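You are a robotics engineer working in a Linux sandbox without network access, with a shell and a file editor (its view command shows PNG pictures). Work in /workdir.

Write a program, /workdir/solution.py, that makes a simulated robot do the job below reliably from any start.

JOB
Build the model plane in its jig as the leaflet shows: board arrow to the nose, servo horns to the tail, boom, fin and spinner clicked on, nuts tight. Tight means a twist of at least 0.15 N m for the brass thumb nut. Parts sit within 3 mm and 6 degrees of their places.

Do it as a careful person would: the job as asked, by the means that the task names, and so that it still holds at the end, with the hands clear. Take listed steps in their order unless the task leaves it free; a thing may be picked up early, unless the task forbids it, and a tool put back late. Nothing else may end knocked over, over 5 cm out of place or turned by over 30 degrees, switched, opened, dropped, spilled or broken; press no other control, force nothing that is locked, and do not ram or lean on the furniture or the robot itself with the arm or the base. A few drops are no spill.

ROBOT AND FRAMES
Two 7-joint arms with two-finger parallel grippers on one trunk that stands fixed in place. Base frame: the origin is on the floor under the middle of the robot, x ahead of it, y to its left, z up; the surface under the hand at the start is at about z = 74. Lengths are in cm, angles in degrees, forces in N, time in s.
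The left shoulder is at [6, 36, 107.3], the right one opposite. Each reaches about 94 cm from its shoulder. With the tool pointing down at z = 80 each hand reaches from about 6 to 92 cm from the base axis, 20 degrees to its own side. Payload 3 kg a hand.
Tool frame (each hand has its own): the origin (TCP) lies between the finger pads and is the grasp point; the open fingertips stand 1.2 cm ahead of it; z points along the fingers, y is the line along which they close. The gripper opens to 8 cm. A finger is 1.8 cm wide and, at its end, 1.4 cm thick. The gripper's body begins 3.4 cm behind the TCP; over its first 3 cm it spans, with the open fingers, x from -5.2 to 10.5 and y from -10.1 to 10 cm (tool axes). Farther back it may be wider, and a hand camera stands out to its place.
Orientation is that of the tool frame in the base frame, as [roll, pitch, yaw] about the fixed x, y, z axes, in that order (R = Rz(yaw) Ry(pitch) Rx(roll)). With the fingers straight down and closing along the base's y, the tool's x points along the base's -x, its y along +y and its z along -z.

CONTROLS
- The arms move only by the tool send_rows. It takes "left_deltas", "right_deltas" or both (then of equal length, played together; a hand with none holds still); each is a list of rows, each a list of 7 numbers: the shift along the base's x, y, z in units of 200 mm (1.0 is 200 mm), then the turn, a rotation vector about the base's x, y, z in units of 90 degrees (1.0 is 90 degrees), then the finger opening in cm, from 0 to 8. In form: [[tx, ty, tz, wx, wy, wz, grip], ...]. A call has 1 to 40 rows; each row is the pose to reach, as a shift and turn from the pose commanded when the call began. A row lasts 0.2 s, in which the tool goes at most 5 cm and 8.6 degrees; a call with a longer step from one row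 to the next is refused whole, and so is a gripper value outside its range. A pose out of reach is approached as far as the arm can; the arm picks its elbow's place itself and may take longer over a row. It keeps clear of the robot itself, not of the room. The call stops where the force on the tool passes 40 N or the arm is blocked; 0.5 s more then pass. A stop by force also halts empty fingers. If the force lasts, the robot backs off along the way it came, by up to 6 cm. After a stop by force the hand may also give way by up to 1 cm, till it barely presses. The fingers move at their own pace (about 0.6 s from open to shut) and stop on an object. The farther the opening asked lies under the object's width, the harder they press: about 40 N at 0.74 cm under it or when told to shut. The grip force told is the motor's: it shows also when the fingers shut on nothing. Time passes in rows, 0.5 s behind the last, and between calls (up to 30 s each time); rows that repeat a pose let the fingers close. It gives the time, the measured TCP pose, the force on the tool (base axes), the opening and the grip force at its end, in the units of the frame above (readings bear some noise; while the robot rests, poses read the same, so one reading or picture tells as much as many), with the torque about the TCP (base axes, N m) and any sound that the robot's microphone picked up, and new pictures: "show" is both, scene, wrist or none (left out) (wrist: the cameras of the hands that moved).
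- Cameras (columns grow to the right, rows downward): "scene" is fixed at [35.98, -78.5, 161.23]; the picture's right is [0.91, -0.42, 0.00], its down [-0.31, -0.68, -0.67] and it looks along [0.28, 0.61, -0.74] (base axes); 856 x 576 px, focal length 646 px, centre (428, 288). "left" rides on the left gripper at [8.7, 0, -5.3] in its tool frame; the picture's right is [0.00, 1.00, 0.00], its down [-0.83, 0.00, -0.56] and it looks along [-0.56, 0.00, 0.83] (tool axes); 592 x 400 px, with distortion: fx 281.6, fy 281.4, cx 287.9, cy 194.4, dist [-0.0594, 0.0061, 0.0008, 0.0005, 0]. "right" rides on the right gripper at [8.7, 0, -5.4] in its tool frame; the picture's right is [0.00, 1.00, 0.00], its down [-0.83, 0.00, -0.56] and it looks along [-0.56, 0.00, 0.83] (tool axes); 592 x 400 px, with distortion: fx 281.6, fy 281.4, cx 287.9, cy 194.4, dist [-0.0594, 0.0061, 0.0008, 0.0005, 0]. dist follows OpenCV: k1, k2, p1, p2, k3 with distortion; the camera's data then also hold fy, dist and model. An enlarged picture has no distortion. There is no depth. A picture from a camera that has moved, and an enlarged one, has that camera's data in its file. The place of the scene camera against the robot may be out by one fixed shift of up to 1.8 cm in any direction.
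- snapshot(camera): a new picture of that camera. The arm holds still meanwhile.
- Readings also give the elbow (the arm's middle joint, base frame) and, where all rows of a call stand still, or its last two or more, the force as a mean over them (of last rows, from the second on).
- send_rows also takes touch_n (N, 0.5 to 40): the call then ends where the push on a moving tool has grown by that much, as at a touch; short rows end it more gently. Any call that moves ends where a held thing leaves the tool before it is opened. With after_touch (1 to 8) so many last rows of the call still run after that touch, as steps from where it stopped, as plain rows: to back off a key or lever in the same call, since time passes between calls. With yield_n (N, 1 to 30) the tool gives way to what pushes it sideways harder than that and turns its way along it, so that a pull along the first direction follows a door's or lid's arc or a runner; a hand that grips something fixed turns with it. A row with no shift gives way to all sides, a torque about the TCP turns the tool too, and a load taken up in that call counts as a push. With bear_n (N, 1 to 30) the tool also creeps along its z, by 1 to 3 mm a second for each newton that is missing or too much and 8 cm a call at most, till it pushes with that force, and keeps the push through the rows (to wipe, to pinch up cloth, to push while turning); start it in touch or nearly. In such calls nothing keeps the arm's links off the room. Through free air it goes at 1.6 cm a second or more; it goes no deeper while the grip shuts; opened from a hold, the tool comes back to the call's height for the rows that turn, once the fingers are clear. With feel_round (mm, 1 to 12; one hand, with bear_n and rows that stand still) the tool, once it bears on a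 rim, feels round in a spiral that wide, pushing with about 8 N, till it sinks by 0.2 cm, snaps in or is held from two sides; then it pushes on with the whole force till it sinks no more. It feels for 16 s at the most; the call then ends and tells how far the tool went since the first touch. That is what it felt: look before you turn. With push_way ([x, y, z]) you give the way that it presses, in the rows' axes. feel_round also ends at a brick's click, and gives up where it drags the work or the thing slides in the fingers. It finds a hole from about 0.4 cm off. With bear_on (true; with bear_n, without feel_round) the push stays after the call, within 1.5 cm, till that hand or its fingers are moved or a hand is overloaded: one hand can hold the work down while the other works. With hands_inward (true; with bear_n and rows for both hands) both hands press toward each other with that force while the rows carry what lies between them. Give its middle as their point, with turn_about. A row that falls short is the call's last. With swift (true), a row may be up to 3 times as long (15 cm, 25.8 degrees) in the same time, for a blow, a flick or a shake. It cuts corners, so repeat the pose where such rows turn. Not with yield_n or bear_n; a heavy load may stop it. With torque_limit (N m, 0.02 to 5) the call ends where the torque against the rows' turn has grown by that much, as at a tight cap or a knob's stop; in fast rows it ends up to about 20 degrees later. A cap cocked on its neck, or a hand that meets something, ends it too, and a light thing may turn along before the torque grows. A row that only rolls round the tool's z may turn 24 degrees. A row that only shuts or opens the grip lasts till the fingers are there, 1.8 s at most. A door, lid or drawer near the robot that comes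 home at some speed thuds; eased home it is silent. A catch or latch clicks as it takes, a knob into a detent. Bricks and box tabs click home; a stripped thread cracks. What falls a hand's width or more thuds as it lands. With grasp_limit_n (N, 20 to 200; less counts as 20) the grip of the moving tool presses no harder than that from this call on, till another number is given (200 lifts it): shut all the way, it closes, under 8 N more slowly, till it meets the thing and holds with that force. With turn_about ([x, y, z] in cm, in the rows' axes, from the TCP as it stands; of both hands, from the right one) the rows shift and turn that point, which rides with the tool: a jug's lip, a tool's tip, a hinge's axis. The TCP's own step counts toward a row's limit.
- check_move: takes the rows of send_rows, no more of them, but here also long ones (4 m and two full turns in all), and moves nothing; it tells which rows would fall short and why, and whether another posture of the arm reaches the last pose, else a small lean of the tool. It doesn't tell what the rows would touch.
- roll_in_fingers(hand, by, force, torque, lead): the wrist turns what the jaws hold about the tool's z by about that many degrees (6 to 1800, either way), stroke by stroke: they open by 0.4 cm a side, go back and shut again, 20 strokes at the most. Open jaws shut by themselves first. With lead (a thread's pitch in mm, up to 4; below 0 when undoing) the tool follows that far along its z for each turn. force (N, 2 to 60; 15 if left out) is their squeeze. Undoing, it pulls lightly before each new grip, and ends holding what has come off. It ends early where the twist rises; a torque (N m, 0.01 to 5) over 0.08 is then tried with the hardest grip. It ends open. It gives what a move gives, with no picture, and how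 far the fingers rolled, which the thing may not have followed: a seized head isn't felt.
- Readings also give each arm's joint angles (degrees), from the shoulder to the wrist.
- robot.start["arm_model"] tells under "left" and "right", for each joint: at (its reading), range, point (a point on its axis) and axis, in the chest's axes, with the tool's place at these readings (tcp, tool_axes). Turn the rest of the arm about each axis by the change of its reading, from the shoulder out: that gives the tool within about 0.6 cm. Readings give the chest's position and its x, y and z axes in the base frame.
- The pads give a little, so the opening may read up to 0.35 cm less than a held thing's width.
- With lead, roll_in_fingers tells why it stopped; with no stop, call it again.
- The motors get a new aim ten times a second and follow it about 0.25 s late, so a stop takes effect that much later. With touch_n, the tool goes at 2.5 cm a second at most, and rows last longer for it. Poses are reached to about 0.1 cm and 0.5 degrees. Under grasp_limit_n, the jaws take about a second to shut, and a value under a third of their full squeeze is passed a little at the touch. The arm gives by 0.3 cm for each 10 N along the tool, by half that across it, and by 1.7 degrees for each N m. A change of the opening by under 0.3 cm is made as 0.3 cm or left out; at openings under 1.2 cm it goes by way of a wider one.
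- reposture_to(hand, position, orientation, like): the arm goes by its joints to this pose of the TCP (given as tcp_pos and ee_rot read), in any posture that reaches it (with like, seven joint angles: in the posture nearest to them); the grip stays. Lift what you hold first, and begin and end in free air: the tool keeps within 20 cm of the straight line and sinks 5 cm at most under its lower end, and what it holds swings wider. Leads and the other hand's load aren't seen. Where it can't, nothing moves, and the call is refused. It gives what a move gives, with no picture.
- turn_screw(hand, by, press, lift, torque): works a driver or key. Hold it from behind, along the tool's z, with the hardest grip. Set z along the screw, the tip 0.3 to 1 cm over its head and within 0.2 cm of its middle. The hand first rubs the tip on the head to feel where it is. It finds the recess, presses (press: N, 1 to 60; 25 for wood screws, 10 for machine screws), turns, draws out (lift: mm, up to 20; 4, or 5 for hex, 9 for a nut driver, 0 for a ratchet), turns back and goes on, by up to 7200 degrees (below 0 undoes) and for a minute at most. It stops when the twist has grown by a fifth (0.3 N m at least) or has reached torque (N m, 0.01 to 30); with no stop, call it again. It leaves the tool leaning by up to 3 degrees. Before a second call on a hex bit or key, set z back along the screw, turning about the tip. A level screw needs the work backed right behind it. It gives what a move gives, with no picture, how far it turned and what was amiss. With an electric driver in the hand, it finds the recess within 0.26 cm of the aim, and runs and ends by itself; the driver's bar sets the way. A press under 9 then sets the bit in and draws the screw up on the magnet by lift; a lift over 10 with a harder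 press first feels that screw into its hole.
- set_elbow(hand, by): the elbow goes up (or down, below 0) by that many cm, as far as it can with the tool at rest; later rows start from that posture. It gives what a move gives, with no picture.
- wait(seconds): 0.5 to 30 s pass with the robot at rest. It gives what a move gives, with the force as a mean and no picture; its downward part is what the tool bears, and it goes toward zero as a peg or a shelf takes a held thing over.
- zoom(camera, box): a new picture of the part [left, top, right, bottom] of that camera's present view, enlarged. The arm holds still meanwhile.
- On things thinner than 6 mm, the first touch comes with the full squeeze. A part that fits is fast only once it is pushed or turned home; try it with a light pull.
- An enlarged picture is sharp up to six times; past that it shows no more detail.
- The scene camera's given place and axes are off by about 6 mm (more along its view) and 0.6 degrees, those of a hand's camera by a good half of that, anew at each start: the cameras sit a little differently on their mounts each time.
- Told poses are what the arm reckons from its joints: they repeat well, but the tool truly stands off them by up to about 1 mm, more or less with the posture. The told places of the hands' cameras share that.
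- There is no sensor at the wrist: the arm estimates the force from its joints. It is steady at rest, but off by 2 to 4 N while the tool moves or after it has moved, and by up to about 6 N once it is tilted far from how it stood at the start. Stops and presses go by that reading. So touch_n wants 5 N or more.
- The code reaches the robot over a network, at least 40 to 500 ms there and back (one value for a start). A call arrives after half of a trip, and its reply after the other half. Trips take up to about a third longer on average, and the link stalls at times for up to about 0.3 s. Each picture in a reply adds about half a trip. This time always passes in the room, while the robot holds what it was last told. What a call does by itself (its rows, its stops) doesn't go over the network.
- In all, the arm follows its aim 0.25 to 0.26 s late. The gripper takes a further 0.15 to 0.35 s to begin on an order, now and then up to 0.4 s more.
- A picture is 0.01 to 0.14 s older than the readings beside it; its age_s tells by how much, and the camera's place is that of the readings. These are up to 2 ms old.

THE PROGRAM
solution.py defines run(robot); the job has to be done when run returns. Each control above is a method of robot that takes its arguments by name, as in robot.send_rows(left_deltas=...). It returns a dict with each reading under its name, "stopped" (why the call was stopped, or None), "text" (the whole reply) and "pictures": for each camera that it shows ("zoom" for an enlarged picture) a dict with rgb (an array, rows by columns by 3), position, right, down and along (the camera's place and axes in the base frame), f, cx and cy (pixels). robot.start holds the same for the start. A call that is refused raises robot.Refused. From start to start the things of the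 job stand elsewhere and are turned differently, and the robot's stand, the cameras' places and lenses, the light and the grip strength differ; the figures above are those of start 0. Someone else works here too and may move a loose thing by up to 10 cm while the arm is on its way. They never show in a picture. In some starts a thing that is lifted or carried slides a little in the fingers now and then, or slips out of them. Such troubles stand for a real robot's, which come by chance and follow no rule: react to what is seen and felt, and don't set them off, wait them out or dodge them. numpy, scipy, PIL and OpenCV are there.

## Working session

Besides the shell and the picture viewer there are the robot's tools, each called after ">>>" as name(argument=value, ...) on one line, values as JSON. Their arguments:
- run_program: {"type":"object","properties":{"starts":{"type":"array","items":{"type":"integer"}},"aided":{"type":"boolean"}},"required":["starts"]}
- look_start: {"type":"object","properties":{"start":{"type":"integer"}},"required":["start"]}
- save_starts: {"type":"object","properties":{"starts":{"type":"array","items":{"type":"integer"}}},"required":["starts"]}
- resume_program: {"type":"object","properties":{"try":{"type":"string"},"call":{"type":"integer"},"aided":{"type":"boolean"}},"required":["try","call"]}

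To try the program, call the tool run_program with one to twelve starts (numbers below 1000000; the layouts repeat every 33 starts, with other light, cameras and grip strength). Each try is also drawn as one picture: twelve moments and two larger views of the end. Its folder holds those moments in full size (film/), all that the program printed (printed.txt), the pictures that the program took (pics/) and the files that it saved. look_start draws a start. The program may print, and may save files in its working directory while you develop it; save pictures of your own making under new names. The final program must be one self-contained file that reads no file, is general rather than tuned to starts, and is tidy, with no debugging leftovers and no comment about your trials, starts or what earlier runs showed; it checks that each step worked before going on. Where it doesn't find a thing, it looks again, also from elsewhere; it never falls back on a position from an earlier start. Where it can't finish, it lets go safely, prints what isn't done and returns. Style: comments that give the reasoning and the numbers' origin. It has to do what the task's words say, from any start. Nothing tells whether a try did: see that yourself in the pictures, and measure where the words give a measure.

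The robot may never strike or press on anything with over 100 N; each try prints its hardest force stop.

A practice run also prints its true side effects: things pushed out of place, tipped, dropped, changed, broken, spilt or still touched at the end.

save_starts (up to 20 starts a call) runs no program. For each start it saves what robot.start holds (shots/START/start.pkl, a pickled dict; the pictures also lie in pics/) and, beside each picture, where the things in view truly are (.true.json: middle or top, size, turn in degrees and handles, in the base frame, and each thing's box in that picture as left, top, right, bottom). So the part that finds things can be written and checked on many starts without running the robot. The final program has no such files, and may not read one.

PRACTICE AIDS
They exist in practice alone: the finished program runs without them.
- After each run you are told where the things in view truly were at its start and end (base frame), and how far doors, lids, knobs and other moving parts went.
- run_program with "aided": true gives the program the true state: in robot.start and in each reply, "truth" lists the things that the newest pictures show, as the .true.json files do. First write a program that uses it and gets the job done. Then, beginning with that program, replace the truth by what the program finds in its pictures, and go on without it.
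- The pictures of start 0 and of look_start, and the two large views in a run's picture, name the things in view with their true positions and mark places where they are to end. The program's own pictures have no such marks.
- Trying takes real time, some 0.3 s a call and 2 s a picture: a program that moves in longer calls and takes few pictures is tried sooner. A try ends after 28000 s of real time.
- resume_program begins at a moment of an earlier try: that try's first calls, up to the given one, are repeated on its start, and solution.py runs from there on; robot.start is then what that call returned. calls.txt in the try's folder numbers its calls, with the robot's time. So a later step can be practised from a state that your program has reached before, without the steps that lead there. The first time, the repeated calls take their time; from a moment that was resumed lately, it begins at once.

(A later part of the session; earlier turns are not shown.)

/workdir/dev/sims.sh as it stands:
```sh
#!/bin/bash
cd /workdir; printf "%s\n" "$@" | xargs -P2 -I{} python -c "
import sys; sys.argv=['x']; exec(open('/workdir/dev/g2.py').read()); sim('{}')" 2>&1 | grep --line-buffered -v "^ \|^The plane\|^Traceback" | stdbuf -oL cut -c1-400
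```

```bash
cd /workdir && (nohup dev/sims.sh 039_start132 039_start135 039_start137 039_start153 043_start138 043_start141 043_start142 043_start146 043_start149 043_start150 043_start152 > sims.out 2>&1 &) ; cat dev/g2.py; ls runs | tail -50
```

```text
"plays the job through without a robot, from a survey's state"
exec(open('/workdir/dev/lib.py').read())
def describe(m):
    t=lambda T:'%+.0f'%(np.degrees(np.arccos(np.clip(-T[2,2],-1,1)))*(1 if T[2,0]>=0 else -1))
    if isinstance(m,Push): return f"{m.arm.side[0]} c{m.cost:.1f} {m.side.astype(int)} {m.numbers.round(1)}"
    return f"{m.arm.side[0]} c{m.cost:.1f} w{m.grip.width:.1f}+{m.opening-m.grip.width:.1f}/{m.release-m.grip.width:.1f} {t(m.source@m.hold)}>{t(m.goal@m.hold)} h{m.hold[:3,3]}"+(' short' if m.put.short else '')+(f" by {(m.goal-m.source)[:2,3]}" if isinstance(m,Drag) else '')
def _go(s,T,*a,**k):
    q=s.chain.posture(T,s.q,1)[0]
    if q is None: raise Trouble('out of reach')
    s.aim=s.tool=T; s.q=q
def _sw(s,q,T): s.aim=s.tool=T; s.q=q
def _jaws(s,o):
    if abs(o-s.opening)>.01: s.gap=s.opening=o; s.grasp=None
def _feel(s,T,*a): _go(s,T); return np.zeros(3)
def _shut(s,n,o=0): s.gap=s.grasp=s.expect; s.opening=o; s.reply={s.side+'_grasp_force':0}
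Arm.go,Arm.swing_to,Arm.jaws,Arm.feel,Arm.shut=_go,_sw,_jaws,_feel,_shut
Arm.back_off=lambda s,cm:_go(s,s.tool@shift(0,0,-cm))
_lose=Part.lose
def lose(s,near): s.true=s.T; _lose(s,near)
Part.lose=lose
class Sim(Job):
    def views(s,*a): return []
    def check_hold(s,*a): return True
    def sight(s,arm,part,move,T,slack):
        if not isinstance(move,Push): arm.expect=move.grip.thickness-.05
        s.n+=slack==.5; part.T=T; return T
    def draw_out(s,part,move):
        Job.draw_out(s,part,move); part.true=move.goal@inv(move.source)@(move.turned if s.n%2 else move.source)
    def insert(s,step,move): s.travel(move.arm,*move.above,part=step.part); move.arm.go(move.goal@move.hold)
    def press(s,arm,step): arm.clicked=True; step.part.in_hand=inv(arm.tool)@step.kind.nearest(s.target(step)[0],arm.tool@step.part.in_hand)
    def tighten(s,arm): return True
    def straighten(s,step): pass
    def check_seat(s,arm,step,fast):
        T,out=s.target(step); T=step.kind.nearest(T,step.part.T); d=(step.part.T-T)[:3,3]@out
        if out[2]>.9: d=min(d,.18) if step.fix=='click' else 0
        step.part.T=shift(*d*out)@T; return d
    def search(s,step):
        part=step.part
        if getattr(part,'true',None) is None: raise Failure('missing '+part.kind.name)
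        part.T=part.true
    def log(s,*w):
        if w[0].startswith('  ') and 'TROUBLE' not in w[0] and not (s.verbose and 'pushes' in w[0]): return
        t=time.time()-s.t; s.t=time.time(); line=' '.join(map(str,w)); s.lines.append('%4.1fs '%t+line)
        if s.verbose: print(s.lines[-1],flush=True)
        if 'TROUBLE' in line or 'blocked' in line or any(k in line for k in ('drag','push','stick','rake')) or t>25 or ' c' in line and float(line.split(' c')[1].split()[0])>5: s.notes.append('[%.0fs %s]'%(t,' '.join(line.split(' w')[0].split(' [')[0].split()[:6])))
        if sum('TROUBLE' in n for n in s.notes)>1: raise Failure('troubles')
def sim(r,verbose=False,change=None):
    global Job
    J,Job=Job,Sim; b=bench_of(r); Job=J; b.t=t0=time.time(); b.lines=[]; b.notes=[]; b.verbose=verbose; b.n=0
    if change: change(b)
    try: b.build(); b.finish(); end='ok'
    except (Trouble,Failure) as e: end='FAIL '+str(e)
    pickle.dump([(p.T,p.mounted) for p in b.parts],open(rundir(r)+'/simend.pkl','wb'))
    print(r,'%.0fs'%(time.time()-t0),b.n,'moves',end,' '.join(b.notes),flush=True); open(rundir(r)+'/sim.txt','w').write('\n'.join(b.lines)+'\n'); return b
def sim_end(r):
    global Job
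    J,Job=Job,Sim; b=bench_of(r); Job=J; b.t=time.time(); b.lines=[]; b.notes=[]; b.verbose=True; b.n=0
    for p,(T,m) in zip(b.parts,pickle.load(open(rundir(r)+'/simend.pkl','rb'))): p.T,p.mounted=T,m
    return b
if sys.argv[0].endswith('g2.py'):
    for r in sys.argv[1:]: sim(r,len(sys.argv)==2)
035_start84
035_start85
035_start86
036_start102
036_start103
036_start106
036_start87
036_start88
036_start99
037_start85
038_start85
039_start132
039_start133
039_start134
039_start135
039_start136
039_start137
039_start139
039_start140
039_start148
039_start151
039_start153
039_start154
040_start140
041_start140
042_start135
043_start138
043_start141
043_start142
043_start143
043_start144
043_start145
043_start146
043_start147
043_start149
043_start150
043_start152
043_start165
044_start141
044_start150
044_start166
044_start167
044_start168
044_start169
044_start170
044_start171
044_start172
044_start173
044_start174
044_start175
```

```bash
cd /workdir && cat src/b_kit.py | head -120; ls runs/044_start170 runs/044_start170/film
```

```text
# ----------------------------------------------------------------------------------------------
# The kit.  All sizes were measured by fitting these shapes to enlarged pictures from several sides.
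# The plane's frame has its origin on the table under the tray's middle, x to the nose, y to port.
# A part's own axes are the plane's when it is mounted; motor, propeller and spinner have z along the shaft.
# ----------------------------------------------------------------------------------------------

SIDES = (-1, 1)
FLOOR, PAD_TOP, SHAFT_Z = 6.85, 7.325, 8.75


def peg(x, y, r, z0, z1, paint="white"):
    return lathe(x, y, [(z0, r), (z1 - 0.15, r), (z1, r - 0.1)], paint, 16)


def disc(z0, z1, r, chamfer, paint):
    return lathe(0, 0, [(z0, r - chamfer), (z0 + chamfer, r), (z1 - chamfer, r), (z1, r - chamfer)], paint)


def pocket(x, y, a, b, top):
    """Four walls with a lead-in, round an opening of half sizes a and b."""
    walls = []
    for k in range(4):
        near, wide = (a, b + 0.27) if k % 2 == 0 else (b, a)
        section = ((near, FLOOR), (near + 0.27, FLOOR), (near + 0.27, top), (near + 0.12, top), (near, top - 0.19))
        walls.append(Solid(apply(shift(x, y) @ turn(Z, 90 * k), [(u, v, z) for v in (-wide, wide) for u, z in section]),
                           "white"))
    return walls


def fuselage_shape():
    solids = [box(-12.9, 12.9, -4.4, 4.4, 6.58, FLOOR, "white", traced=False),
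              box(-17.4, -13, -1.2, 1.2, 6.58, PAD_TOP, "white"),
              box(13, 16, -2.3, 2.3, 6.58, FLOOR, "white"),
              box(14.83, 15.76, -0.69, 0.69, FLOOR, 7.32, "white"),
              box(12.7, 13, -2.0, 2.0, 9.13, 9.95, "white"),
              *pocket(-10.4, 0, 1.15, 2.05, 7.45), *pocket(9.2, 0, 3.15, 1.55, 7.65)]
    for s in SIDES:
        solids += [box(-13, 13, s * 4.22, s * 4.5, 6.58, 9.13, "white"),
                   box(s * 12.72, s * 13, -4.22, 4.22, 6.58, 9.13, "white"),
                   box(0.31, 5.5, s * 4.5, s * 6.5, 6.58, PAD_TOP, "white"),
                   box(12.7, 13.96, s * 2.0, s * 2.3, FLOOR, 9.95, "white"),
                   box(13.58, 13.96, s * 1.49, s * 2.0, FLOOR, 9.95, "white"),
                   peg(1.8, s * 1.8, 0.2, FLOOR, 9.255), peg(-1.8, s * 1.8, 0.2, FLOOR, 9.255),
                   peg(1.6, s * 5.5, 0.3, PAD_TOP, 9.3), peg(4.0, s * 5.5, 0.29, PAD_TOP, 12.16),
                   peg(-15.21 + s, 0, 0.3, PAD_TOP, 8.95), *pocket(-5.8, s * 1.7, 1.45, 0.71, 7.85)]
    return Shape(solids, step=0.12)


def jig_shape():
    solids = [box(-30, 14, -3, 3, 0, 0.75, "wood"), box(-0.8, 2.2, -14.6, 14.6, 0, 0.74, "wood"),
              box(-29.4, -28.2, -1.6, 1.6, 0.75, 7.3, "wood"), box(-16, -14.8, -1.2, 1.2, 0.75, 6.58, "wood")]
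    for s in SIDES:
        solids += [box(-0.8, 2.2, s * 13.4, s * 14.6, 0.74, 7.3, "wood"),
                   box(s * 11.6, s * 12.8, -5.2, 5.2, 0.75, 6.58, "wood")]
        for t in SIDES:
            solids += [box(s * 11.6, s * 12.8, t * 4.5, t * 5.2, 6.58, 7.66, "wood"),
                       box(s * 12.8, s * 13.6, t * 2.8, t * 4.2, 5.2, 7.66, "wood")]
    return Shape(solids, step=0.2)


def through(places, top, r):
    """Both mouths of holes that go right through."""
    return [hole(x, y, z, r, up=up) for x, y in places for z, up in ((top, 1), (0, -1))]


def sheet(root, tip, z0, z1, frame=None, edging=0.78):
    """A cardboard panel and its black leading edge, from (trailing x, leading x, span) at root and tip."""
    (t0, l0, y0), (t1, l1, y1) = root, tip
    along = unit([l1 - l0, y1 - y0])
    inward = edging * np.sign(y1 - y0) * np.array([-along[1], along[0]])
    strip = [(l0, y0), (l1, y1), tuple(np.array([l1, y1]) + inward), (l0 - edging / abs(along[1]), y0)]
    marks = [mark(strip, z, "black", frame, up) for z, up in ((z1, 1), (z0, -1))]
    return slab([(t0, y0), (l0, y0), (l1, y1), (t1, y1)], z0, z1, "card", frame), marks


def wing_shape(s, paint):
    panel, marks = sheet((-6.2, 2.65, s * 0.9), (-5.68, -0.87, s * 13.55), 0, 0.3, edging=0.92)
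    tip = [(-5.77, s * 11.22), (-1.17, s * 11.22), (-1.93, s * 13.55), (-5.68, s * 13.55)]
    return Shape([box(-2.4, 2.4, -0.9, 0.9, 0, 3.0, "grey"), panel],
                 marks + [mark(tip, 0.3, paint)] + through([(-1.2, 0), (1.2, 0)], 3.0, 0.34), step=0.12)


def tailplane_shape():
    (a, marks_a), (b, marks_b) = (sheet((-2.61, 2.66, s * 0.8), (-2.61, 0.27, s * 7.61), 0, 0.3) for s in SIDES)
    return Shape([box(-2.2, 2.2, -0.8, 0.8, 0, 1.2, "grey"), a, b],
                 marks_a + marks_b + through([(-1.2, 0), (1.2, 0)], 1.2, 0.3), step=0.1)


def fin_shape():
    panel, marks = sheet((-2.2, 2.22, 1.4), (-3.0, -0.76, 8.0), -0.15, 0.15, turn(X, 90))
    return Shape([box(-2.2, 2.2, -0.9, 0.9, 0, 1.4, "grey"), panel],
                 marks + [hole(s * 1.2, 0, 0, 0.3, up=-1) for s in SIDES])


def boom_shape():
    return Shape([box(-2, 2, -1, 1, 0, 2, "orange"), box(-11.42, -2, -0.7, 0.7, 0, 1.4, "orange"),
                  box(-15.8, -11.42, -1, 1, 0, 1.4, "orange")]
                 + [peg(-13.6 + 1.2 * s, 0, 0.25, 1.4, 3.8, "orange") for s in SIDES],
                 through([(-1, 0), (1, 0)], 2, 0.34), step=0.1)


def board_shape():
    arrow = [(-0.18, -0.3), (0.92, -0.3), (0.92, -0.9), (2.32, 0), (0.92, 0.9), (0.92, 0.3), (-0.18, 0.3)]
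    return Shape([box(-2.5, 2.5, -2.5, 2.5, 0, 0.16, "mint"), box(-1.7, -0.5, -0.6, 0.6, 0.16, 0.28, "black")]
                 + [box(-1.1, 1.1, s * 2.0, s * 2.5, 0.16, 1.1, "black") for s in SIDES],
                 [mark(arrow, 0.16, "red")] + through([(1.8 * s, 1.8 * t) for s in SIDES for t in SIDES], 0.16, 0.255))


def servo_shape():
    return Shape([box(-1.4, 1.4, -0.65, 0.65, 0, 2.6, "slate"), box(-1.95, 1.95, -0.64, 0.64, 1.85, 2.05, "slate"),
                  lathe(-0.7, 0, [(2.6, 0.62), (3.0, 0.62)], "slate"), lathe(0.1, 0, [(2.6, 0.3), (2.9, 0.3)], "slate"),
                  lathe(-0.7, 0, [(3.0, 0.45), (3.58, 0.45)], "white"), box(-2.48, -0.7, -0.28, 0.28, 3.36, 3.55, "white")],
                 [mark(rectangle(-1, 1, 0.6, 1.5), s * 0.65, "white", turn(X, 90), s) for s in SIDES], step=0.06)


def motor_shape():
    return Shape([box(-1.9, 1.9, -1.9, 1.9, 0, 0.4, "black"), lathe(0, 0, [(0.4, 1.4), (2.82, 1.4), (3.0, 1.2)], "red"),
                  lathe(0, 0, [(3.0, 0.6), (3.35, 0.6)], "steel"), peg(0, 0, 0.25, 3.35, 5.48, "steel")])
runs/044_start170:
calls.txt
film
film.png
log.pkl
log.txt
pics
printed.txt
sim.txt
simend.pkl
solution.py
state.pkl
states.pkl

runs/044_start170/film:
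00_0s.png
01_36s.png
02_79s.png
03_122s.png
04_176s.png
05_221s.png
06_305s.png
07_377s.png
08_557s.png
09_824s.png
10_927s.png
11_1044s.png
```

```bash
cd /workdir && cat src/h_bench.py
```

```text
# ----------------------------------------------------------------------------------------------
# The bench: what stands where, and free moves between those things.
# ----------------------------------------------------------------------------------------------

STAND = Shape(FUSELAGE.solids + JIG.solids, step=0.2)


def looking(arm, eye, at, up):
    """The tool pose that puts the arm's camera at `eye`, looking at a point, with the picture's top toward `up`."""
    along = unit(np.subtract(at, eye))
    right = unit(np.cross(along, up))
    return pose(np.c_[right, np.cross(along, right), along], eye) @ inv(arm.mount @ arm.camera.error)


class Bench:
    def __init__(self, robot):
        self.robot = robot
        self.arms = [Arm(robot, side) for side in ("left", "right")]
        for arm in self.arms:
            arm.neighbour = self.other(arm).parked_balls()
        self.plane, self.leaflet, self.parts = None, None, [Part(kind) for kind in KIT]
        self.random = np.random.default_rng(0)

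    def things(self, *but):
        fixed = [(FUSELAGE, self.plane), (JIG, self.plane), (NEXT_BENCH, self.plane), (LEAFLET, self.leaflet)]
        return [(shape, T) for shape, T in fixed + [(p.shape, p.T) for p in self.parts if p not in but] if T is not None]

    def obstacles(self, *but):
        return Obstacles(self.plane, self.things(*but))

    def log(self, *words):
        print(*words)

    def other(self, arm):
        return self.arms[arm is self.arms[0]]

    def room(self, arm, T, q, obstacles, opening, load=None):
        """The least gap round an arm in this posture, while the other is parked; `load` is (shape, pose in the tool)."""
        # The arm's balls are generous, and the fingertips end 1.2 cm ahead of the TCP.
        gaps = [*obstacles.hand_gaps(T, opening), T[2, 3] - self.plane[2, 3] - 1.2, obstacles.arm_gap(arm, q) + 2.5]
        if load is not None:
            shape, place = load[0], T @ load[1]
            gaps += [obstacles.gap(shape, place), apply(place, shape.points)[:, 2].min() - self.plane[2, 3]]
        return min(gaps)

    def way_out(self, arm, T, start, *among, spare=2.0):
        """The nearest pose and posture with that much room to spare that a straight line leads to from these, or None."""
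        least = self.room(arm, T, start, *among)
        if least >= spare:
            return T, start
        back, aside = -T[:3, 2], self.plane[:3, 1] * np.sign(apply(inv(self.plane), T[:3, 3])[1])
        home, off_wall = unit(arm.chain.shoulder - T[:3, 3]), self.plane[:3, 0]
        for way in unit([Z, Z + back, back, Z + aside, Z + 3 * aside, Z + home, Z + off_wall]):
            q = start
            for distance in (0.6, 1.3, *np.arange(2.1, 18, 1.2)):
                here, last = shift(*distance * way) @ T, q
                q = arm.chain.posture(here, last, 1)[0]
                room = -1 if q is None or np.abs(q - last).max() > 25 else self.room(arm, here, q, *among)
                if room >= spare:
                    return here, q
                if room < min(least - 0.05, 0.25) - (2 - spare) / 4:
                    break
        return None

    def route(self, arm, start, end, *among, spare=2.0):
        """Poses and postures that lead from start to end, or None.  The first and the last leg are straight; between
        them the arm goes by its joints, on a path that is known to about a cm, and as low as there is room."""
        def raised(T, q, z):
            # Far out, the arm can only rise by drawing in as well.
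            for back in (0, 3, 6, 10):
                high = shift(*back * unit((arm.chain.shoulder - T[:3, 3]) * (1, 1, 0)) + (0, 0, z - T[2, 3])) @ T
                posture = arm.chain.posture(high, q)[0]
                if posture is not None:
                    return high, posture
            return None, None

        first = self.way_out(arm, *start, *among, spare=spare)
        last = self.room(arm, *end, *among) > -0.2 and self.way_out(arm, *end, *among, spare=spare)
        for z in self.plane[2, 3] + np.array([0, 12, 16, 20, 25, 30, 36]) if first and last else ():
            way = [first] + [raised(T, q, z) for T, q in (first, last) if z > T[2, 3] + 1] + [last]
            if all(q is not None for _, q in way):
                path = np.vstack([np.linspace(a, b, int(np.abs(b - a)[:6].sum() / 3 + abs(b - a)[6] / 8) + 2)
                                  for (_, a), (_, b) in zip(way, way[1:])])
                if all(self.room(arm, arm.chain.forward(q), q, *among) > spare - 0.5 for k in range(5) for q in path[k::5]):
                    return way + [end]
        return None

    def way(self, arm, T, q, part):
        """A route from where the arm is.  Moves are planned with 2 cm to spare; some of that may be used up
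        where things turn out a little otherwise."""
        among = self.obstacles(part), arm.gap, None if part is None else (part.shape, part.in_hand)
        routes = (self.route(arm, (arm.tool, arm.q), (T, q), *among, spare=spare) for spare in (2.0, 1.5) if q is not None)
        return next(filter(None, routes), None)

    def travel(self, arm, T, q=None, part=None):
        """Takes the arm, and the part that it may hold, through free air to the pose T; if need be by the parking place."""
        q = arm.chain.posture(T)[0] if q is None else q
        way = self.way(arm, T, q, part)
        if not way and q is not None and T is not arm.parking:
            self.park(arm, part)
            arm.jaws(arm.opening if part else 8)
            way = self.way(arm, T, q, part)
        if not way:
            raise Trouble(f"no free way for the {arm.side} arm")
        if way[0][0] is not arm.tool:
            arm.go(way[0][0])
        for place, posture in way[1:-1]:
            arm.swing_to(posture, place)
        arm.go(T)

    def park(self, arm, part=None):
        """Where the map shows no way out, the hand feels its way back along its fingers, and then upward."""
        if not arm.is_parked:
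            for retreat in (-arm.tool[:3, 2], Z, Z):
                if self.way(arm, arm.parking, arm.parked, part):
                    break
                arm.feel(shift(*4 * retreat) @ arm.aim, 8, 0.6)
            self.travel(arm, arm.parking, arm.parked, part)

    def find_jig(self, pictures):
        """The plane's frame, from the jig's wood and then from the edges of jig and fuselage."""
        views = [View(picture, []) for picture in pictures]
        wood = Pattern(Shape(JIG.solids + [box(-13, 13, -4.5, 4.5, 6.58, 9.13, "lid")]), np.eye(4), "wood", 700)
        # The task gives the table's height; the jig stands before the robot with the nose to its right.
        trials = np.array(list(itertools.product(range(40, 86, 2), range(-30, 41, 2), np.radians(range(-110, -69, 8)))))
        right, seen = wood.agreement(views, trials, TABLE)
        best = trials[np.argmax(right - 0.4 * seen)]
        _, share, T = max(wood.search(views, best, TABLE, best[2:]), default=(0, 0, np.eye(4)))
        fit = Fit(STAND, T, pictures, (1, 1, 0.3, 1e-3, 1e-3, 3), 1.2)
        return fit.T if share > 0.45 and fit.support > 0.42 else None

    def stations(self, arm):
        """Where the camera takes stock: over both sides of the jig, then close to the fuselage from three sides."""
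        s = 1 if arm.side == "right" else -1
        outer, inner, mid = 37 * s - 3, 12 * s - 3, 3 * s
        return [((outer, -19, 40), (outer, -15, 0), -Y), ((inner, -19, 40), (inner, -15, 0), -Y),
                ((mid, -11, 27), (mid, 0, 8), -Y), ((mid + 11 * s, 0, 27), (mid, 0, 8), s * X),
                ((mid, 10, 27), (mid, 0, 8), Y), ((inner, 16, 36), (inner, 13, 0), Y), ((outer, 16, 36), (outer, 13, 0), Y)]

    def look_from(self, arm, eye, at, up):
        """Takes the camera there, or as far toward there as the arm goes with ease; returns whether it went."""
        obstacles = self.obstacles()
        for back, rise in sorted(itertools.product(np.arange(0, 20, 2.5), (0, 4, 8)), key=sum):
            T = looking(arm, eye + back * unit((arm.chain.shoulder - eye) * (1, 1, 0)) + rise * Z, at, up)
            q, strain = arm.chain.posture(T)
            if strain < 4 and self.room(arm, T, q, obstacles, arm.gap) >= 2 \
                    and self.route(arm, (arm.aim, arm.q), (T, q), obstacles, arm.gap):
                self.travel(arm, T, q)
                return True
        return False

    def look_round(self, point, radius=None):
        """Yields pictures of a place from three sides: whole ones, or else enlarged to that radius."""
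        arm = min(self.arms, key=lambda arm: np.linalg.norm(arm.chain.shoulder - point))
        self.park(self.other(arm))
        arm.jaws(8)
        for angle in (0, 80, -80):
            side = apply(turn(Z, angle), unit((arm.chain.shoulder - point) * (1, 1, 0)))
            if self.look_from(arm, point + 28 * Z + 11 * side, point, side):
                yield arm.picture(point, radius) if radius else arm.picture()

    def survey(self, round):
        """Pictures of the whole table.  Later rounds look from aside, behind and under what hid a thing before."""
        pictures, aside = [], np.array([(0, 0, 0), (7, -9, -2), (-7, 5, -2)][round])
        for arm in self.arms:
            self.park(self.other(arm))
            arm.jaws(8)
            for eye, at, up in self.stations(arm):
                if self.look_from(arm, *apply(self.plane, [eye + aside, at]), self.plane[:3, :3] @ up):
                    pictures.append(arm.picture())
        return pictures

    def calibrate(self, pictures):
        """Finds the plane's frame and both cameras' true mounts from the fuselage as each picture shows it."""
        cameras = [arm.camera for arm in self.arms]
        for slack in (2.0, 0.5, 0.3):
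            # The task gives the mounts' scatter, and that the table is level and at z = 74.
            spread = np.r_[9, 9, 0.1, 1e-5, 1e-5, 1, np.tile([0.4, 0.4, 0.6, 0.007, 0.007, 0.007], 2)]
            so_far = np.r_[0, 0, self.plane[2, 3] - TABLE, 0, 0, 0,
                           np.ravel([(camera.error[:3, 3], rotvec(camera.error)) for camera in cameras])]
            sightings = []
            for picture in pictures:
                fit = Fit(STAND, self.plane, [picture], (1, 1, 1, 1, 1, 1), slack, pivot=self.plane[:3, 3])
                if fit.support > 0.5 and fit.count > 150:
                    # A camera that truly sits elsewhere shows the fuselage moved the other way.
                    M = inv(fit.frame) @ picture.T
                    by_mount = np.block([[M[:3, :3], np.cross(M[:3, 3], M[:3, :3], axis=0)], [np.zeros((3, 3)), M[:3, :3]]])
                    J = np.hstack([np.eye(6)] + [-by_mount * (picture.camera is camera) for camera in cameras])
                    # The arm's own reckoning is off by some 0.6 mm and 0.08 degrees, differently in each posture.
                    wobble = by_mount @ np.diag([0.06] * 3 + [0.0014] * 3)
                    sightings.append((J, fit.moved, np.linalg.inv(fit.covariance + wobble @ wobble.T)))
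            step = np.zeros(18)
            for k in range(4):
                H, b = np.diag(spread ** -2), -so_far / spread ** 2
                for J, moved, weight in sightings:
                    rest = moved - J @ step
                    weight = weight / (1 + rest @ weight @ rest / 12) if k else weight
                    H, b = H + J.T @ weight @ J, b + J.T @ weight @ moved
                step = np.linalg.solve(H, b)
            self.plane = shift(*step[:3]) @ self.plane @ turn(Z, np.degrees(step[5]))
            for camera, error in zip(cameras, step[6:].reshape(2, 6)):
                camera.error = camera.error @ nudge(error)
        self.log("cal", len(sightings), show(self.plane), [show(c.error) for c in cameras], "rest", np.std([(m - J @ step)[:3] for J, m, _ in sightings], 0))
        return all(sum(J[:, k:k + 6].any() for J, _, _ in sightings) >= 3 for k in (6, 12))

    def find_leaflet(self, pictures):
        """The leaflet's pose: its face is white, and it stands behind the jig."""
        views = [View(picture, [(STAND, self.plane)]) for picture in pictures]
        face = apply(turn(X, 58), [(x, y, 0) for x in np.arange(-20.5, 21) for y in (0.5, 1.5, 3)]
                     + [(s * 20.5, y, 0) for s in SIDES for y in range(4, 14)])
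        beside = [(x, y, 0) for x in np.arange(-20.5, 21) for y in (-0.5, -1.5)] \
            + [(s * x, y, 0) for s in SIDES for x in (21.5, 22.5) for y in np.arange(0, 4, 0.4)]
        trials = [self.plane @ shift(x, y, 0) @ turn(Z, a) for x in range(-12, 9) for y in np.arange(17, 31, 0.5) for a in range(-6, 7, 2)]
        contrast = np.zeros(len(trials))
        for points, sign in ((face, 1), (beside, -1)):
            points = np.array([apply(T, points) for T in trials])
            white, seen = np.sum([view.sample(0, points) for view in views], 0).sum(2)
            contrast += sign * white / (seen + 1)
        fit = Fit(LEAFLET, trials[contrast.argmax()], pictures, (1, 1, 0.05, 0.1, 0.1, 2), 1.0, others=[(STAND, self.plane)],
                  region=lambda points: points[:, 1] < 0.63 * points[:, 2] + 0.1)
        self.log("leaflet", contrast.max(), fit.support, show(inv(self.plane) @ fit.T))
        return fit.T if contrast.max() > 0.15 and fit.support > 0.6 else None

    def on_table(self, point):
        x, y, _ = apply(inv(self.plane), point)
        return -64 < x < 54 and -43 < y < 43

    def settle(self, part, T, pictures, slack, aloft=False):
        """Fits a part to the edges in these pictures.  Only if it is `aloft` may its height and slant change."""
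        near = [p for p in pictures if p.inside(p.project(apply(T, part.shape.cloud[::7])), 4).any()]
        near = sorted(near, key=lambda p: -p.scale(T[:3, 3]))[:5]
        yaw = 60 * slack / part.shape.radius
        rise, tilt = (slack, yaw) if aloft else (0.05, 4 if part.kind is SPINNER else 0.1)
        fit = Fit(part.shape, T, near, (slack, slack, rise, tilt, tilt, yaw), slack, others=self.things(part))
        fit.T = part.kind.levelled(fit.T)
        return fit

    def locate(self, parts, pictures, dropped=False):
        """Looks for these parts in the pictures; returns whether all were found.  The others are left without a pose."""
        for part in parts:
            part.T = None
        views, table = [View(picture, self.things()) for picture in pictures], self.plane[2, 3]
        for kind in dict.fromkeys(part.kind for part in parts):
            wanted = [part for part in parts if part.kind is kind]
            patterns = itertools.chain(*kind.patterns[:None if dropped else kind.usual])
            found = [(merit, share, T, apply(T, kind.shape.middle))
                     for merit, share, T in candidates(patterns, views, table, self.on_table) if share > 0.45]
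            places = []
            while found and len(places) < len(wanted) + 3:
                # Colours tell the place; whether it is this part, and which way it lies, its edges tell better.
                most, _, _, middle = found[0]
                here = [np.linalg.norm(f[3] - middle) < max(0.5 * kind.shape.radius, 1.0) for f in found]
                rivals = []
                for merit, share, T, _ in itertools.compress(found, here):
                    if merit >= most - 0.4 * abs(most) and len(rivals) < 6 and not any(kind.same(T, other, 0.5, 8) for _, other in rivals):
                        rivals.append((share, T))
                found = [f for f, taken in zip(found, here) if not taken]
                if kind is SPINNER:
                    # Its shaded end isn't white, so the colours don't tell which way it points.
                    rivals += [(rivals[0][0], kind.grounded(shift(*middle) @ S @ kind.rests[0] @ shift(*-kind.shape.middle), table))
                               for S in spins(12)]
                fits = [(self.settle(wanted[0], T, pictures, 1.0 if kind is SPINNER else 0.6), share) for share, T in rivals]
                if not places and max(fit.support for fit, _ in fits) < 0.55:
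                    # Grey faces look much like the table, which can put the colours' guess over a cm off.
                    fits += [(self.settle(wanted[0], T, pictures, 1.5), share - 0.1) for share, T in rivals[:3]]
                places.append(max(((fit.proof + 0.6 * share + 0.4 * min(most, 1), fit) for fit, share in fits), key=lambda f: f[0]))
                self.log(f"{kind.name:18s} merit {most:.2f}", " ".join(f"{s:.2f}/{f.proof:.2f}" for f, s in fits), show(places[-1][1].T))
            for _, fit in sorted(places, key=lambda f: -f[0]):
                if wanted and fit.proof > 0.4 and self.obstacles().gap(kind.shape, fit.T) > -0.4:
                    wanted.pop(0).T = kind.grounded(fit.T, table)
                    for view in views:
                        view.strike(kind.shape, fit.T)
        return all(part.T is not None for part in parts)

    def aloft(self, part, pictures):
        """Poses in which a part's colours show on or against other things, at any height and slant."""
        kind, near = part.kind, self.obstacles(part).tree
        views = [View(picture, self.things(part)) for picture in pictures]
        for view in views:
            twins = [(p.shape, p.T) for p in self.parts if p.T is not None and p is not part and p.kind.keys[0] == kind.keys[0]]
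            view.hidden = view.picture.covered(twins + view.picture.hand, 2)
        patterns = [Pattern(kind.shape, rest, key, side=side) for rest in kind.rests for key in kind.keys for side in kind.halves]
        # Among these levels are the jig's foot and the tray's floor.
        found = [(merit, T, pattern) for pattern in patterns if pattern.shows for z in np.arange(0.75, 14, 1.22)
                 for merit, _, T in candidates([pattern], views, self.plane[2, 3] + z, lambda at: near.query(at)[0] < kind.shape.radius + 1)]
        best = []
        for _, T, pattern in sorted(found, key=lambda f: -f[0]):
            if len(best) < 24 and not any(kind.same(T, other, 2, 25) for other, _ in best):
                best.append((T, pattern))
        return [T for start, pattern in best for T in (start, pattern.slanted(views, start, self.random)[1])]
```

View /workdir/runs/044_start170/film/11_1044s.png

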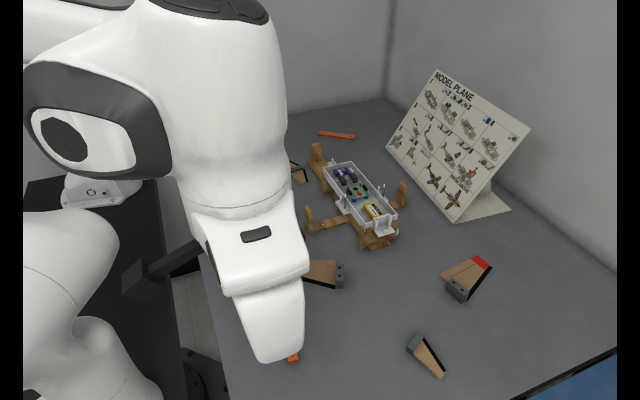

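```bash
cd /workdir && sed -n 120,167p src/b_kit.py; grep -n "spinner" runs/044_start170/log.txt | cut -c1-200 | head -40
```

```text
                  lathe(0, 0, [(3.0, 0.6), (3.35, 0.6)], "steel"), peg(0, 0, 0.25, 3.35, 5.48, "steel")])


def propeller_shape():
    # Stations along a blade: radius, half chord, and how far the twist lifts one edge.
    stations = [(0.65, 0.4, 0.18), (1.6, 0.6, 0.27), (2.8, 0.82, 0.34), (4.0, 0.85, 0.29), (5.3, 0.74, 0.21),
                (6.5, 0.55, 0.13), (7.1, 0.39, 0.07), (7.58, 0.1, 0.02)]
    solids = [lathe(0, 0, [(0, 0.75), (1, 0.75)], "black")]
    for s in SIDES:
        solids += [Solid([(s * x, s * e * w, 0.52 + e * lift + t) for x, w, lift in pair for e in SIDES
                          for t in (-0.03, 0.03)], "yellow" if pair[0][0] > 6 else "black")
                   for pair in zip(stations, stations[1:])]
    return Shape(solids, through([(0, 0)], 1, 0.29))


def spinner_shape():
    profile = [(0, 1.1), (1.16, 1.1), (1.7, 1.01), (2.2, 0.8), (2.6, 0.52), (2.8, 0.28), (2.88, 0.05)]
    return Shape([lathe(0, 0, profile, "white")], [hole(0, 0, 0, 0.29, up=-1)], step=0.05)


def nut_shape():
    return Shape([disc(0.35, 1.3, 1.2, 0.05, "brass"), lathe(0, 0, [(0, 0.7), (0.35, 0.7)], "brass")],
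                 through([(0, 0)], 1.3, 0.387), step=0.05)


def spacer_shape():
    return Shape([disc(0, 1.3, 0.6, 0.05, "blue")], through([(0, 0)], 1.3, 0.286), step=0.04)


def battery_shape():
    return Shape([box(-3.1, 3.1, -1.5, 1.5, 0, 2.2, "yellow", 0.25)],
                 [mark(rectangle(-2.22, 2.22, -1.11, 1.11), 2.2, "label")])


def receiver_shape():
    return Shape([box(-1.1, 1.1, -2, 2, 0, 1.8, "purple", 0.15)])


def bridge_shape():
    return Shape([box(-1.3, 1.3, -6.7, 6.7, 0, 0.79, "orange")], through([(0, -5.5), (0, 5.5)], 0.79, 0.36))


FUSELAGE, JIG = fuselage_shape(), jig_shape()
SIDEWAYS = turn(Z, 90) @ turn(X, 90)
# The leaflet is an A3 sheet that leans back by 32 degrees on a stand; its origin is the middle of its foot.
LEAFLET = Shape([slab([(0, 0), (15.74, 25.19), (18.5, 0)], -21, 21, "white", SIDEWAYS)], step=0.3)
# What may stand on the next bench, which begins 55 cm ahead of the tray's middle.
NEXT_BENCH = Shape([box(58, 80, -40, 45, 0, 7, "blue"), box(58, 80, 15, 45, 7, 28, "blue")], step=1.0)
30:30 spinner            merit 1.09 0.94/0.65 0.86/0.54 0.91/0.50 0.94/0.28 0.94/0.44 0.94/0.55 0.94/0.53 0.94/0.42 0.94/0.44 0.94/0.41 0.94/0.42 0.94/0.62 0.94/0.65 0.94/0.66 0.94/0.32 [  73.51   -9.
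31:30 spinner            merit 0.13 0.73/0.33 0.71/0.30 0.67/0.30 0.65/0.29 0.73/0.30 0.73/0.33 0.73/0.36 0.73/0.36 0.73/0.34 0.73/0.30 0.73/0.24 0.73/0.26 0.73/0.32 0.73/0.31 0.73/0.32 0.73/0.33 [ 24
32:30 spinner            merit 0.10 0.69/0.24 0.69/0.29 0.69/0.29 0.69/0.34 0.69/0.37 0.69/0.32 0.69/0.27 0.69/0.25 0.69/0.29 0.69/0.34 0.69/0.32 0.69/0.34 0.69/0.34 [  24.4   -16.09   75.26 -180.    
33:30 spinner            merit 0.09 0.66/0.30 0.66/0.26 0.66/0.33 0.66/0.33 0.66/0.34 0.66/0.32 0.66/0.33 0.66/0.21 0.66/0.32 0.66/0.32 0.66/0.34 0.66/0.31 0.66/0.37 [  24.45  -12.04   75.21 -180.    
155:341 spinner blocked by red-tipped wing
165:362 spinner push r c2.3 [ 0 -1  0] [-1.4 18.4  2.3  3.6  0.9  0.3 12. ]
168:379 spinner            merit 0.24 0.91/0.53 0.92/0.41 0.85/0.37 0.90/0.41 0.91/0.39 0.91/0.41 0.91/0.42 0.91/0.38 0.91/0.38 0.91/0.45 0.91/0.50 0.91/0.37 0.91/0.53 0.91/0.53 0.91/0.35 0.91/0.36 [ 
169:381 spinner            merit 0.24 0.77/0.59 0.78/0.45 0.75/0.43 0.77/0.46 0.77/0.46 0.77/0.49 0.77/0.48 0.77/0.39 0.77/0.42 0.77/0.42 0.77/0.38 0.77/0.58 0.77/0.58 0.77/0.59 0.77/0.42 [  73.36  -1
170:387   aloft spinner 0.57 0.69/357 [   9.15    6.42    1.16 -180.     82.    168.52] None 0.19350128838140424
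```

```bash
cd /workdir && cat src/f_arm.py
```

```text
# ----------------------------------------------------------------------------------------------
# Keeping clear of things, and moving an arm.
# ----------------------------------------------------------------------------------------------

class Trouble(Exception):
    """A step went wrong and may be tried again; the message says what was seen or felt."""


class Refusal(Trouble):
    """The robot refused a call, and nothing moved."""


class Failure(Exception):
    """The job can't go on."""


class Obstacles:
    """Things to keep clear of, as (shape, pose) pairs, in a room whose table and walls go with the plane's frame."""

    # The wall behind the tail stands 65 cm or more from the tray's middle, the one behind the leaflet 45 cm.
    WALLS = np.array([(1, 0, 0, 64.5), (0, -1, 0, 44)], float)

    def __init__(self, plane, things, far=2.5):
        self.plane, self.things, self.far = plane, things, far
        self.points = np.vstack([apply(T, shape.cloud) for shape, T in things]).astype(np.float32)
        self.walls = self.WALLS @ inv(plane)

    def beside(self, shape, T):
        """These obstacles and one more."""
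        return Obstacles(self.plane, [*self.things, (shape, T)], self.far)

    def around(self, point, radius):
        """Leaves out, for speed, what lies farther from that point."""
        self.points = self.points[np.linalg.norm(self.points - point, axis=1) < radius]
        return self

    @cached_property
    def tree(self):
        return cKDTree(self.points)

    def walled(self, points, radii=0):
        """The gap of these balls to the walls and the table."""
        walls = (points @ self.walls[:, :3].T + self.walls[:, 3]).min(1)
        return (np.minimum(walls, points[:, 2] - self.plane[2, 3]) - radii).min()

    def _local(self, T, low, high):
        local = (self.points - T[:3, 3].astype(np.float32)) @ T[:3, :3].astype(np.float32)
        for k in range(3):
            local = local[(local[:, k] > low[k] - self.far) & (local[:, k] < high[k] + self.far)]
        return local

    def gap(self, shape, T):
        """The gap between a shape and the things, up to `far`."""
        local = self._local(T, shape.middle - shape.size / 2, shape.middle + shape.size / 2)
        return -shape.depth(local).max(initial=-self.far)

    def hand_gaps(self, T, opening):
        """The gaps of the fingers to things, and of the gripper's body to things, table and walls."""
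        local = self._local(T, (-5.2, -10.3, -17), (10.75, 10.3, 1.2))
        near = local[(np.abs(local[:, 0]) < 1 + self.far) & (local[:, 2] > -3.4 - self.far)]
        near[:, 1] = np.abs(near[:, 1]) - opening / 2
        tips = -FINGER.depth(near[near[:, 1] < 2.6 + self.far]).max(initial=-self.far)
        body = -PALM.depth(local[local[:, 2] < -3.4 + self.far]).max(initial=-self.far)
        return tips, min(body, self.walled(apply(T, PALM.points)))

    def arm_gap(self, arm, q):
        """The gap of an arm in this posture to the room and the things; to the other, parked arm 4 cm more are kept."""
        (centres, radii), other = arm.chain.balls(q), arm.neighbour
        apart = np.linalg.norm(centres[:, None] - other[0], axis=2) - radii[:, None] - other[1] - 4
        things = self.tree.query(centres[2:], distance_upper_bound=12)[0] - radii[2:]
        return min(apart.min(), things.min(), self.walled(centres, radii + 1))


class Arm:
    """One arm with its gripper and camera.  `aim` and `opening` are what was last commanded, `tool` and `gap` what
    was last read.  While the jaws are shut on something, `grasp` is the gap that they should keep."""

    def __init__(self, robot, side):
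        self.robot, self.side = robot, side
        self.chain, self.camera = Chain(robot.start, side), Camera()
        self.read(robot.start)
        self.aim, self.opening, self.grasp, self.clicked = self.tool, 8.0, None, False
        lens = robot.start["pictures"][side]
        self.lens = Picture(lens, self.camera)
        self.mount = inv(self.tool) @ self.lens.told
        # It waits high up by its own shoulder, where the other arm never needs to go.
        self.parking = (shift(33, 35, 112) if side == "left" else shift(30, -50, 112)) @ DOWN
        self.parked, self.neighbour = self.chain.posture(self.parking)[0], None

    @property
    def is_parked(self):
        return np.linalg.norm((self.aim - self.parking)[:3, 3]) < 1

    @property
    def holds(self):
        return self.grasp is not None and self.gap > self.opening + 0.09

    def parked_balls(self):
        """Balls round the parked arm with its gripper, shoulder and foot: the other arm's `neighbour`."""
        (centres, radii), shoulder = self.chain.balls(self.parked), self.chain.shoulder
        more = apply(self.parking, (2, 0, -6)), (shoulder + centres[0]) / 2, shoulder, shoulder - 14 * Z, shoulder - 28 * Z
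        return np.vstack([centres, *more]), np.r_[radii, 11, 10, 11, 10, 12]

    def read(self, reply):
        value = {key[len(self.side) + 1:]: reply[key] for key in reply if key.startswith(self.side + "_")}
        self.tool = pose(Rotation.from_euler("xyz", value["ee_rot"], degrees=True).as_matrix(), value["tcp_pos"])
        self.q, self.gap = np.array(value["joint angles"], float), value["finger_gap"]
        self.reply = reply

    def call(self, control, **arguments):
        try:
            reply = getattr(self.robot, control)(**arguments)
        except self.robot.Refused as refusal:
            raise Refusal(f"the {self.side} arm refused {control}: {refusal}")
        if self.side + "_tcp_pos" in reply:
            self.read(reply)
        self.clicked |= any(sound in str(reply.get("heard")) for sound in ("snap", "click"))
        return reply

    def watch_grasp(self):
        """The robot tells when a part leaves the jaws, but not when they catch it again by a thinner section."""
        if self.grasp is not None and ("left the tool" in (self.reply["stopped"] or "") or abs(self.gap - self.grasp) > 0.25):
            # The jaws take a second to shut on whatever is still between them.
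            self.call("wait", seconds=1)
            self.grasp = self.gap
            raise Trouble("it has slid in the fingers" if self.holds else "it has slipped out of the fingers")

    def rows(self, poses, opening=None, **options):
        """Goes through the poses; returns why it was stopped, if it was."""
        if opening is not None:
            self.opening, self.grasp = float(np.clip(opening, 0, 8)), None
        deltas = [[*((T - self.aim)[:3, 3] / 20), *(rotvec(T @ inv(self.aim)) / (np.pi / 2)), self.opening] for T in poses]
        reply = self.call("send_rows", **{self.side + "_deltas": np.array(deltas).tolist()}, **options)
        self.aim = self.tool if reply["stopped"] else poses[-1]
        self.watch_grasp()
        return reply["stopped"]

    def line(self, T, step=3.0, start=None):
        """Poses from the aim to T, at most `step` cm and twice as many degrees apart."""
        start = self.aim if start is None else start
        count = int(np.clip(np.ceil(max(np.linalg.norm((T - start)[:3, 3]), angle_between(T, start) / 2) / step), 1, 30))
        return [blend(start, T, (k + 1) / count) for k in range(count)]

    def go(self, T, step=1.5, **options):
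        """Goes straight to T, where nothing should be in the way."""
        if np.abs(T - self.aim).max() > 1e-4 and self.rows(self.line(T, step), **options):
            raise Trouble(self.reply["stopped"])

    def feel(self, T, newtons=6.0, step=0.2):
        """Goes slowly toward T till it touches something; returns how far it still is from there."""
        start, way = self.aim, (T - self.aim)[:3, 3]
        if self.rows(self.line(T, step), touch_n=newtons):
            self.aim = blend(start, T, (self.tool - start)[:3, 3] @ way / (way @ way + 1e-9))
        return (T - self.tool)[:3, 3]

    def bear(self, way, newtons, **options):
        """Pushes that way with this force, going along as far as things give."""
        if not self.rows([self.aim] * 3, bear_n=newtons, push_way=way.tolist(), **options):
            # Arm and trunk give by some 0.45 mm a newton, so the pose commanded is left that much deeper.
            self.aim = shift(*0.045 * newtons * way) @ self.tool

    def back_off(self, cm):
        """Draws the hand back along its fingers.  Whatever it pressed on, it then rests at the pose commanded."""
        stopped = self.rows(self.line(self.tool @ shift(0, 0, -cm), 0.6, self.tool))
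        self.aim = self.tool
        if stopped:
            raise Trouble(stopped)

    def jaws(self, opening):
        if abs(opening - self.opening) > 0.01:
            self.rows([self.aim], opening)

    def shut(self, newtons, opening=0.0):
        self.rows([self.aim] * 2, opening, grasp_limit_n=newtons)
        self.grasp = self.gap

    def swing_to(self, q, T, depth=0):
        """Goes by its joints to the posture q of the pose T, in two halves where the robot refuses the whole."""
        try:
            reply = self.call("reposture_to", hand=self.side, position=T[:3, 3].tolist(), like=q.tolist(),
                              orientation=Rotation.from_matrix(T[:3, :3]).as_euler("xyz", degrees=True).tolist())
        except Refusal:
            if depth > 1:
                raise
            half = (self.q + q) / 2
            self.swing_to(half, self.chain.forward(half), depth + 1)
            return self.swing_to(q, T, depth + 1)
        self.aim = self.tool if reply["stopped"] else T
        self.watch_grasp()
        if reply["stopped"]:
            raise Trouble(reply["stopped"])

    def camera_pose(self, T):
        return T @ self.mount @ self.camera.error

    def picture(self, middle=None, radius=0.0):
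        """A picture: the whole view, or enlarged round a ball.  Past six times, it would show no more detail."""
        if middle is None:
            data = self.call("snapshot", camera=self.side)["pictures"][self.side]
        else:
            size, local = np.array([self.lens.width, self.lens.height]), apply(inv(self.camera_pose(self.tool)), middle)
            span = size * np.clip(2 * radius * self.lens.f / max(local[2], 3) / size[1], 1 / 6, 1)
            corner = np.clip(self.lens.pixels(local) - span / 2, 0, size - span)
            box = np.r_[np.floor(corner), np.minimum(np.ceil(corner + span), size)].astype(int).tolist()
            data = self.call("zoom", camera=self.side, box=box)["pictures"]["zoom"]
        return Picture(data, self.camera, fingers(self.tool, self.gap))
```

```bash
cd /workdir && timeout 570 tail --pid=$(pgrep -f "xargs -P2" | head -1) -f /dev/null; cat sims.out
```

```text
039_start132 126s 29 moves ok [65s thumb nut push r c1.9]
039_start135 233s 29 moves ok [60s spacer push l c3.7] [7s spinner drag r c6.1] [68s spinner blocked by red-tipped] [48s spinner push r c1.3] [3s boom move l c5.2]
039_start153 89s 26 moves ok [10s bridge drag l c2.5] [43s propeller push l c2.3]
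```

```bash
cd /workdir && timeout 575 tail --pid=$(pgrep -f "xargs -P2" | head -1) -f /dev/null; cat sims.out; cat runs/039_start137/sim.txt | tail -5
```

```text
039_start132 126s 29 moves ok [65s thumb nut push r c1.9]
039_start135 233s 29 moves ok [60s spacer push l c3.7] [7s spinner drag r c6.1] [68s spinner blocked by red-tipped] [48s spinner push r c1.3] [3s boom move l c5.2]
039_start153 89s 26 moves ok [10s bridge drag l c2.5] [43s propeller push l c2.3]
043_start138 317s 30 moves ok [6s bridge drag l c4.6] [170s thumb nut push r c0.8] [26s propeller push l c2.1] [75s spinner push l c1.7] [3s boom move l c5.1] [5s fin move r c6.1]
039_start137 693s 17 moves FAIL the spinner lies where no hand can take it [5s motor drag r c5.3] [52s propeller push l c1.4] [214s boom move l c5.6] [1s boom stick r c2.3] [101s boom stick l c7.4] [169s boom stick l c3.4]
043_start141 227s 28 moves ok [101s spacer blocked by bridge] [61s spacer push r c1.6] [15s motor drag l c5.3]
043_start146 153s 31 moves ok [8s motor drag r c3.4] [3s propeller drag l c2.5] [62s spinner push r c2.1]
043_start142 214s 31 moves ok [4s servo drag l c3.5] [77s spacer push l c1.5] [75s spinner push l c2.1] [2s spinner drag l c4.0] [3s boom move l c5.1]
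043_start149 126s 27 moves ok [68s spacer push r c5.0]
043_start150 117s 27 moves ok [77s spinner push r c2.1] [3s boom move l c5.7]
52.4s propeller push l c1.4 [ 0 -1  0] [163.9   1.8  12.2  -0.1   0.2  -0.1   8.3]
214.1s boom move l c5.6 w2.9+0.6/0.7 -10>+66 h[-13.6    0.97   3.31]
 1.1s boom stick r c2.3 w2.0+1.2/0.7 +50>+50 h[0.72 0.   2.04]
101.2s boom stick l c7.4 w2.0+0.6/0.7 +50>+50 h[-14.45   0.     1.84]
168.6s boom stick l c3.4 w2.0+1.2/0.7 +30>+30 h[-13.74   0.     1.67]
```

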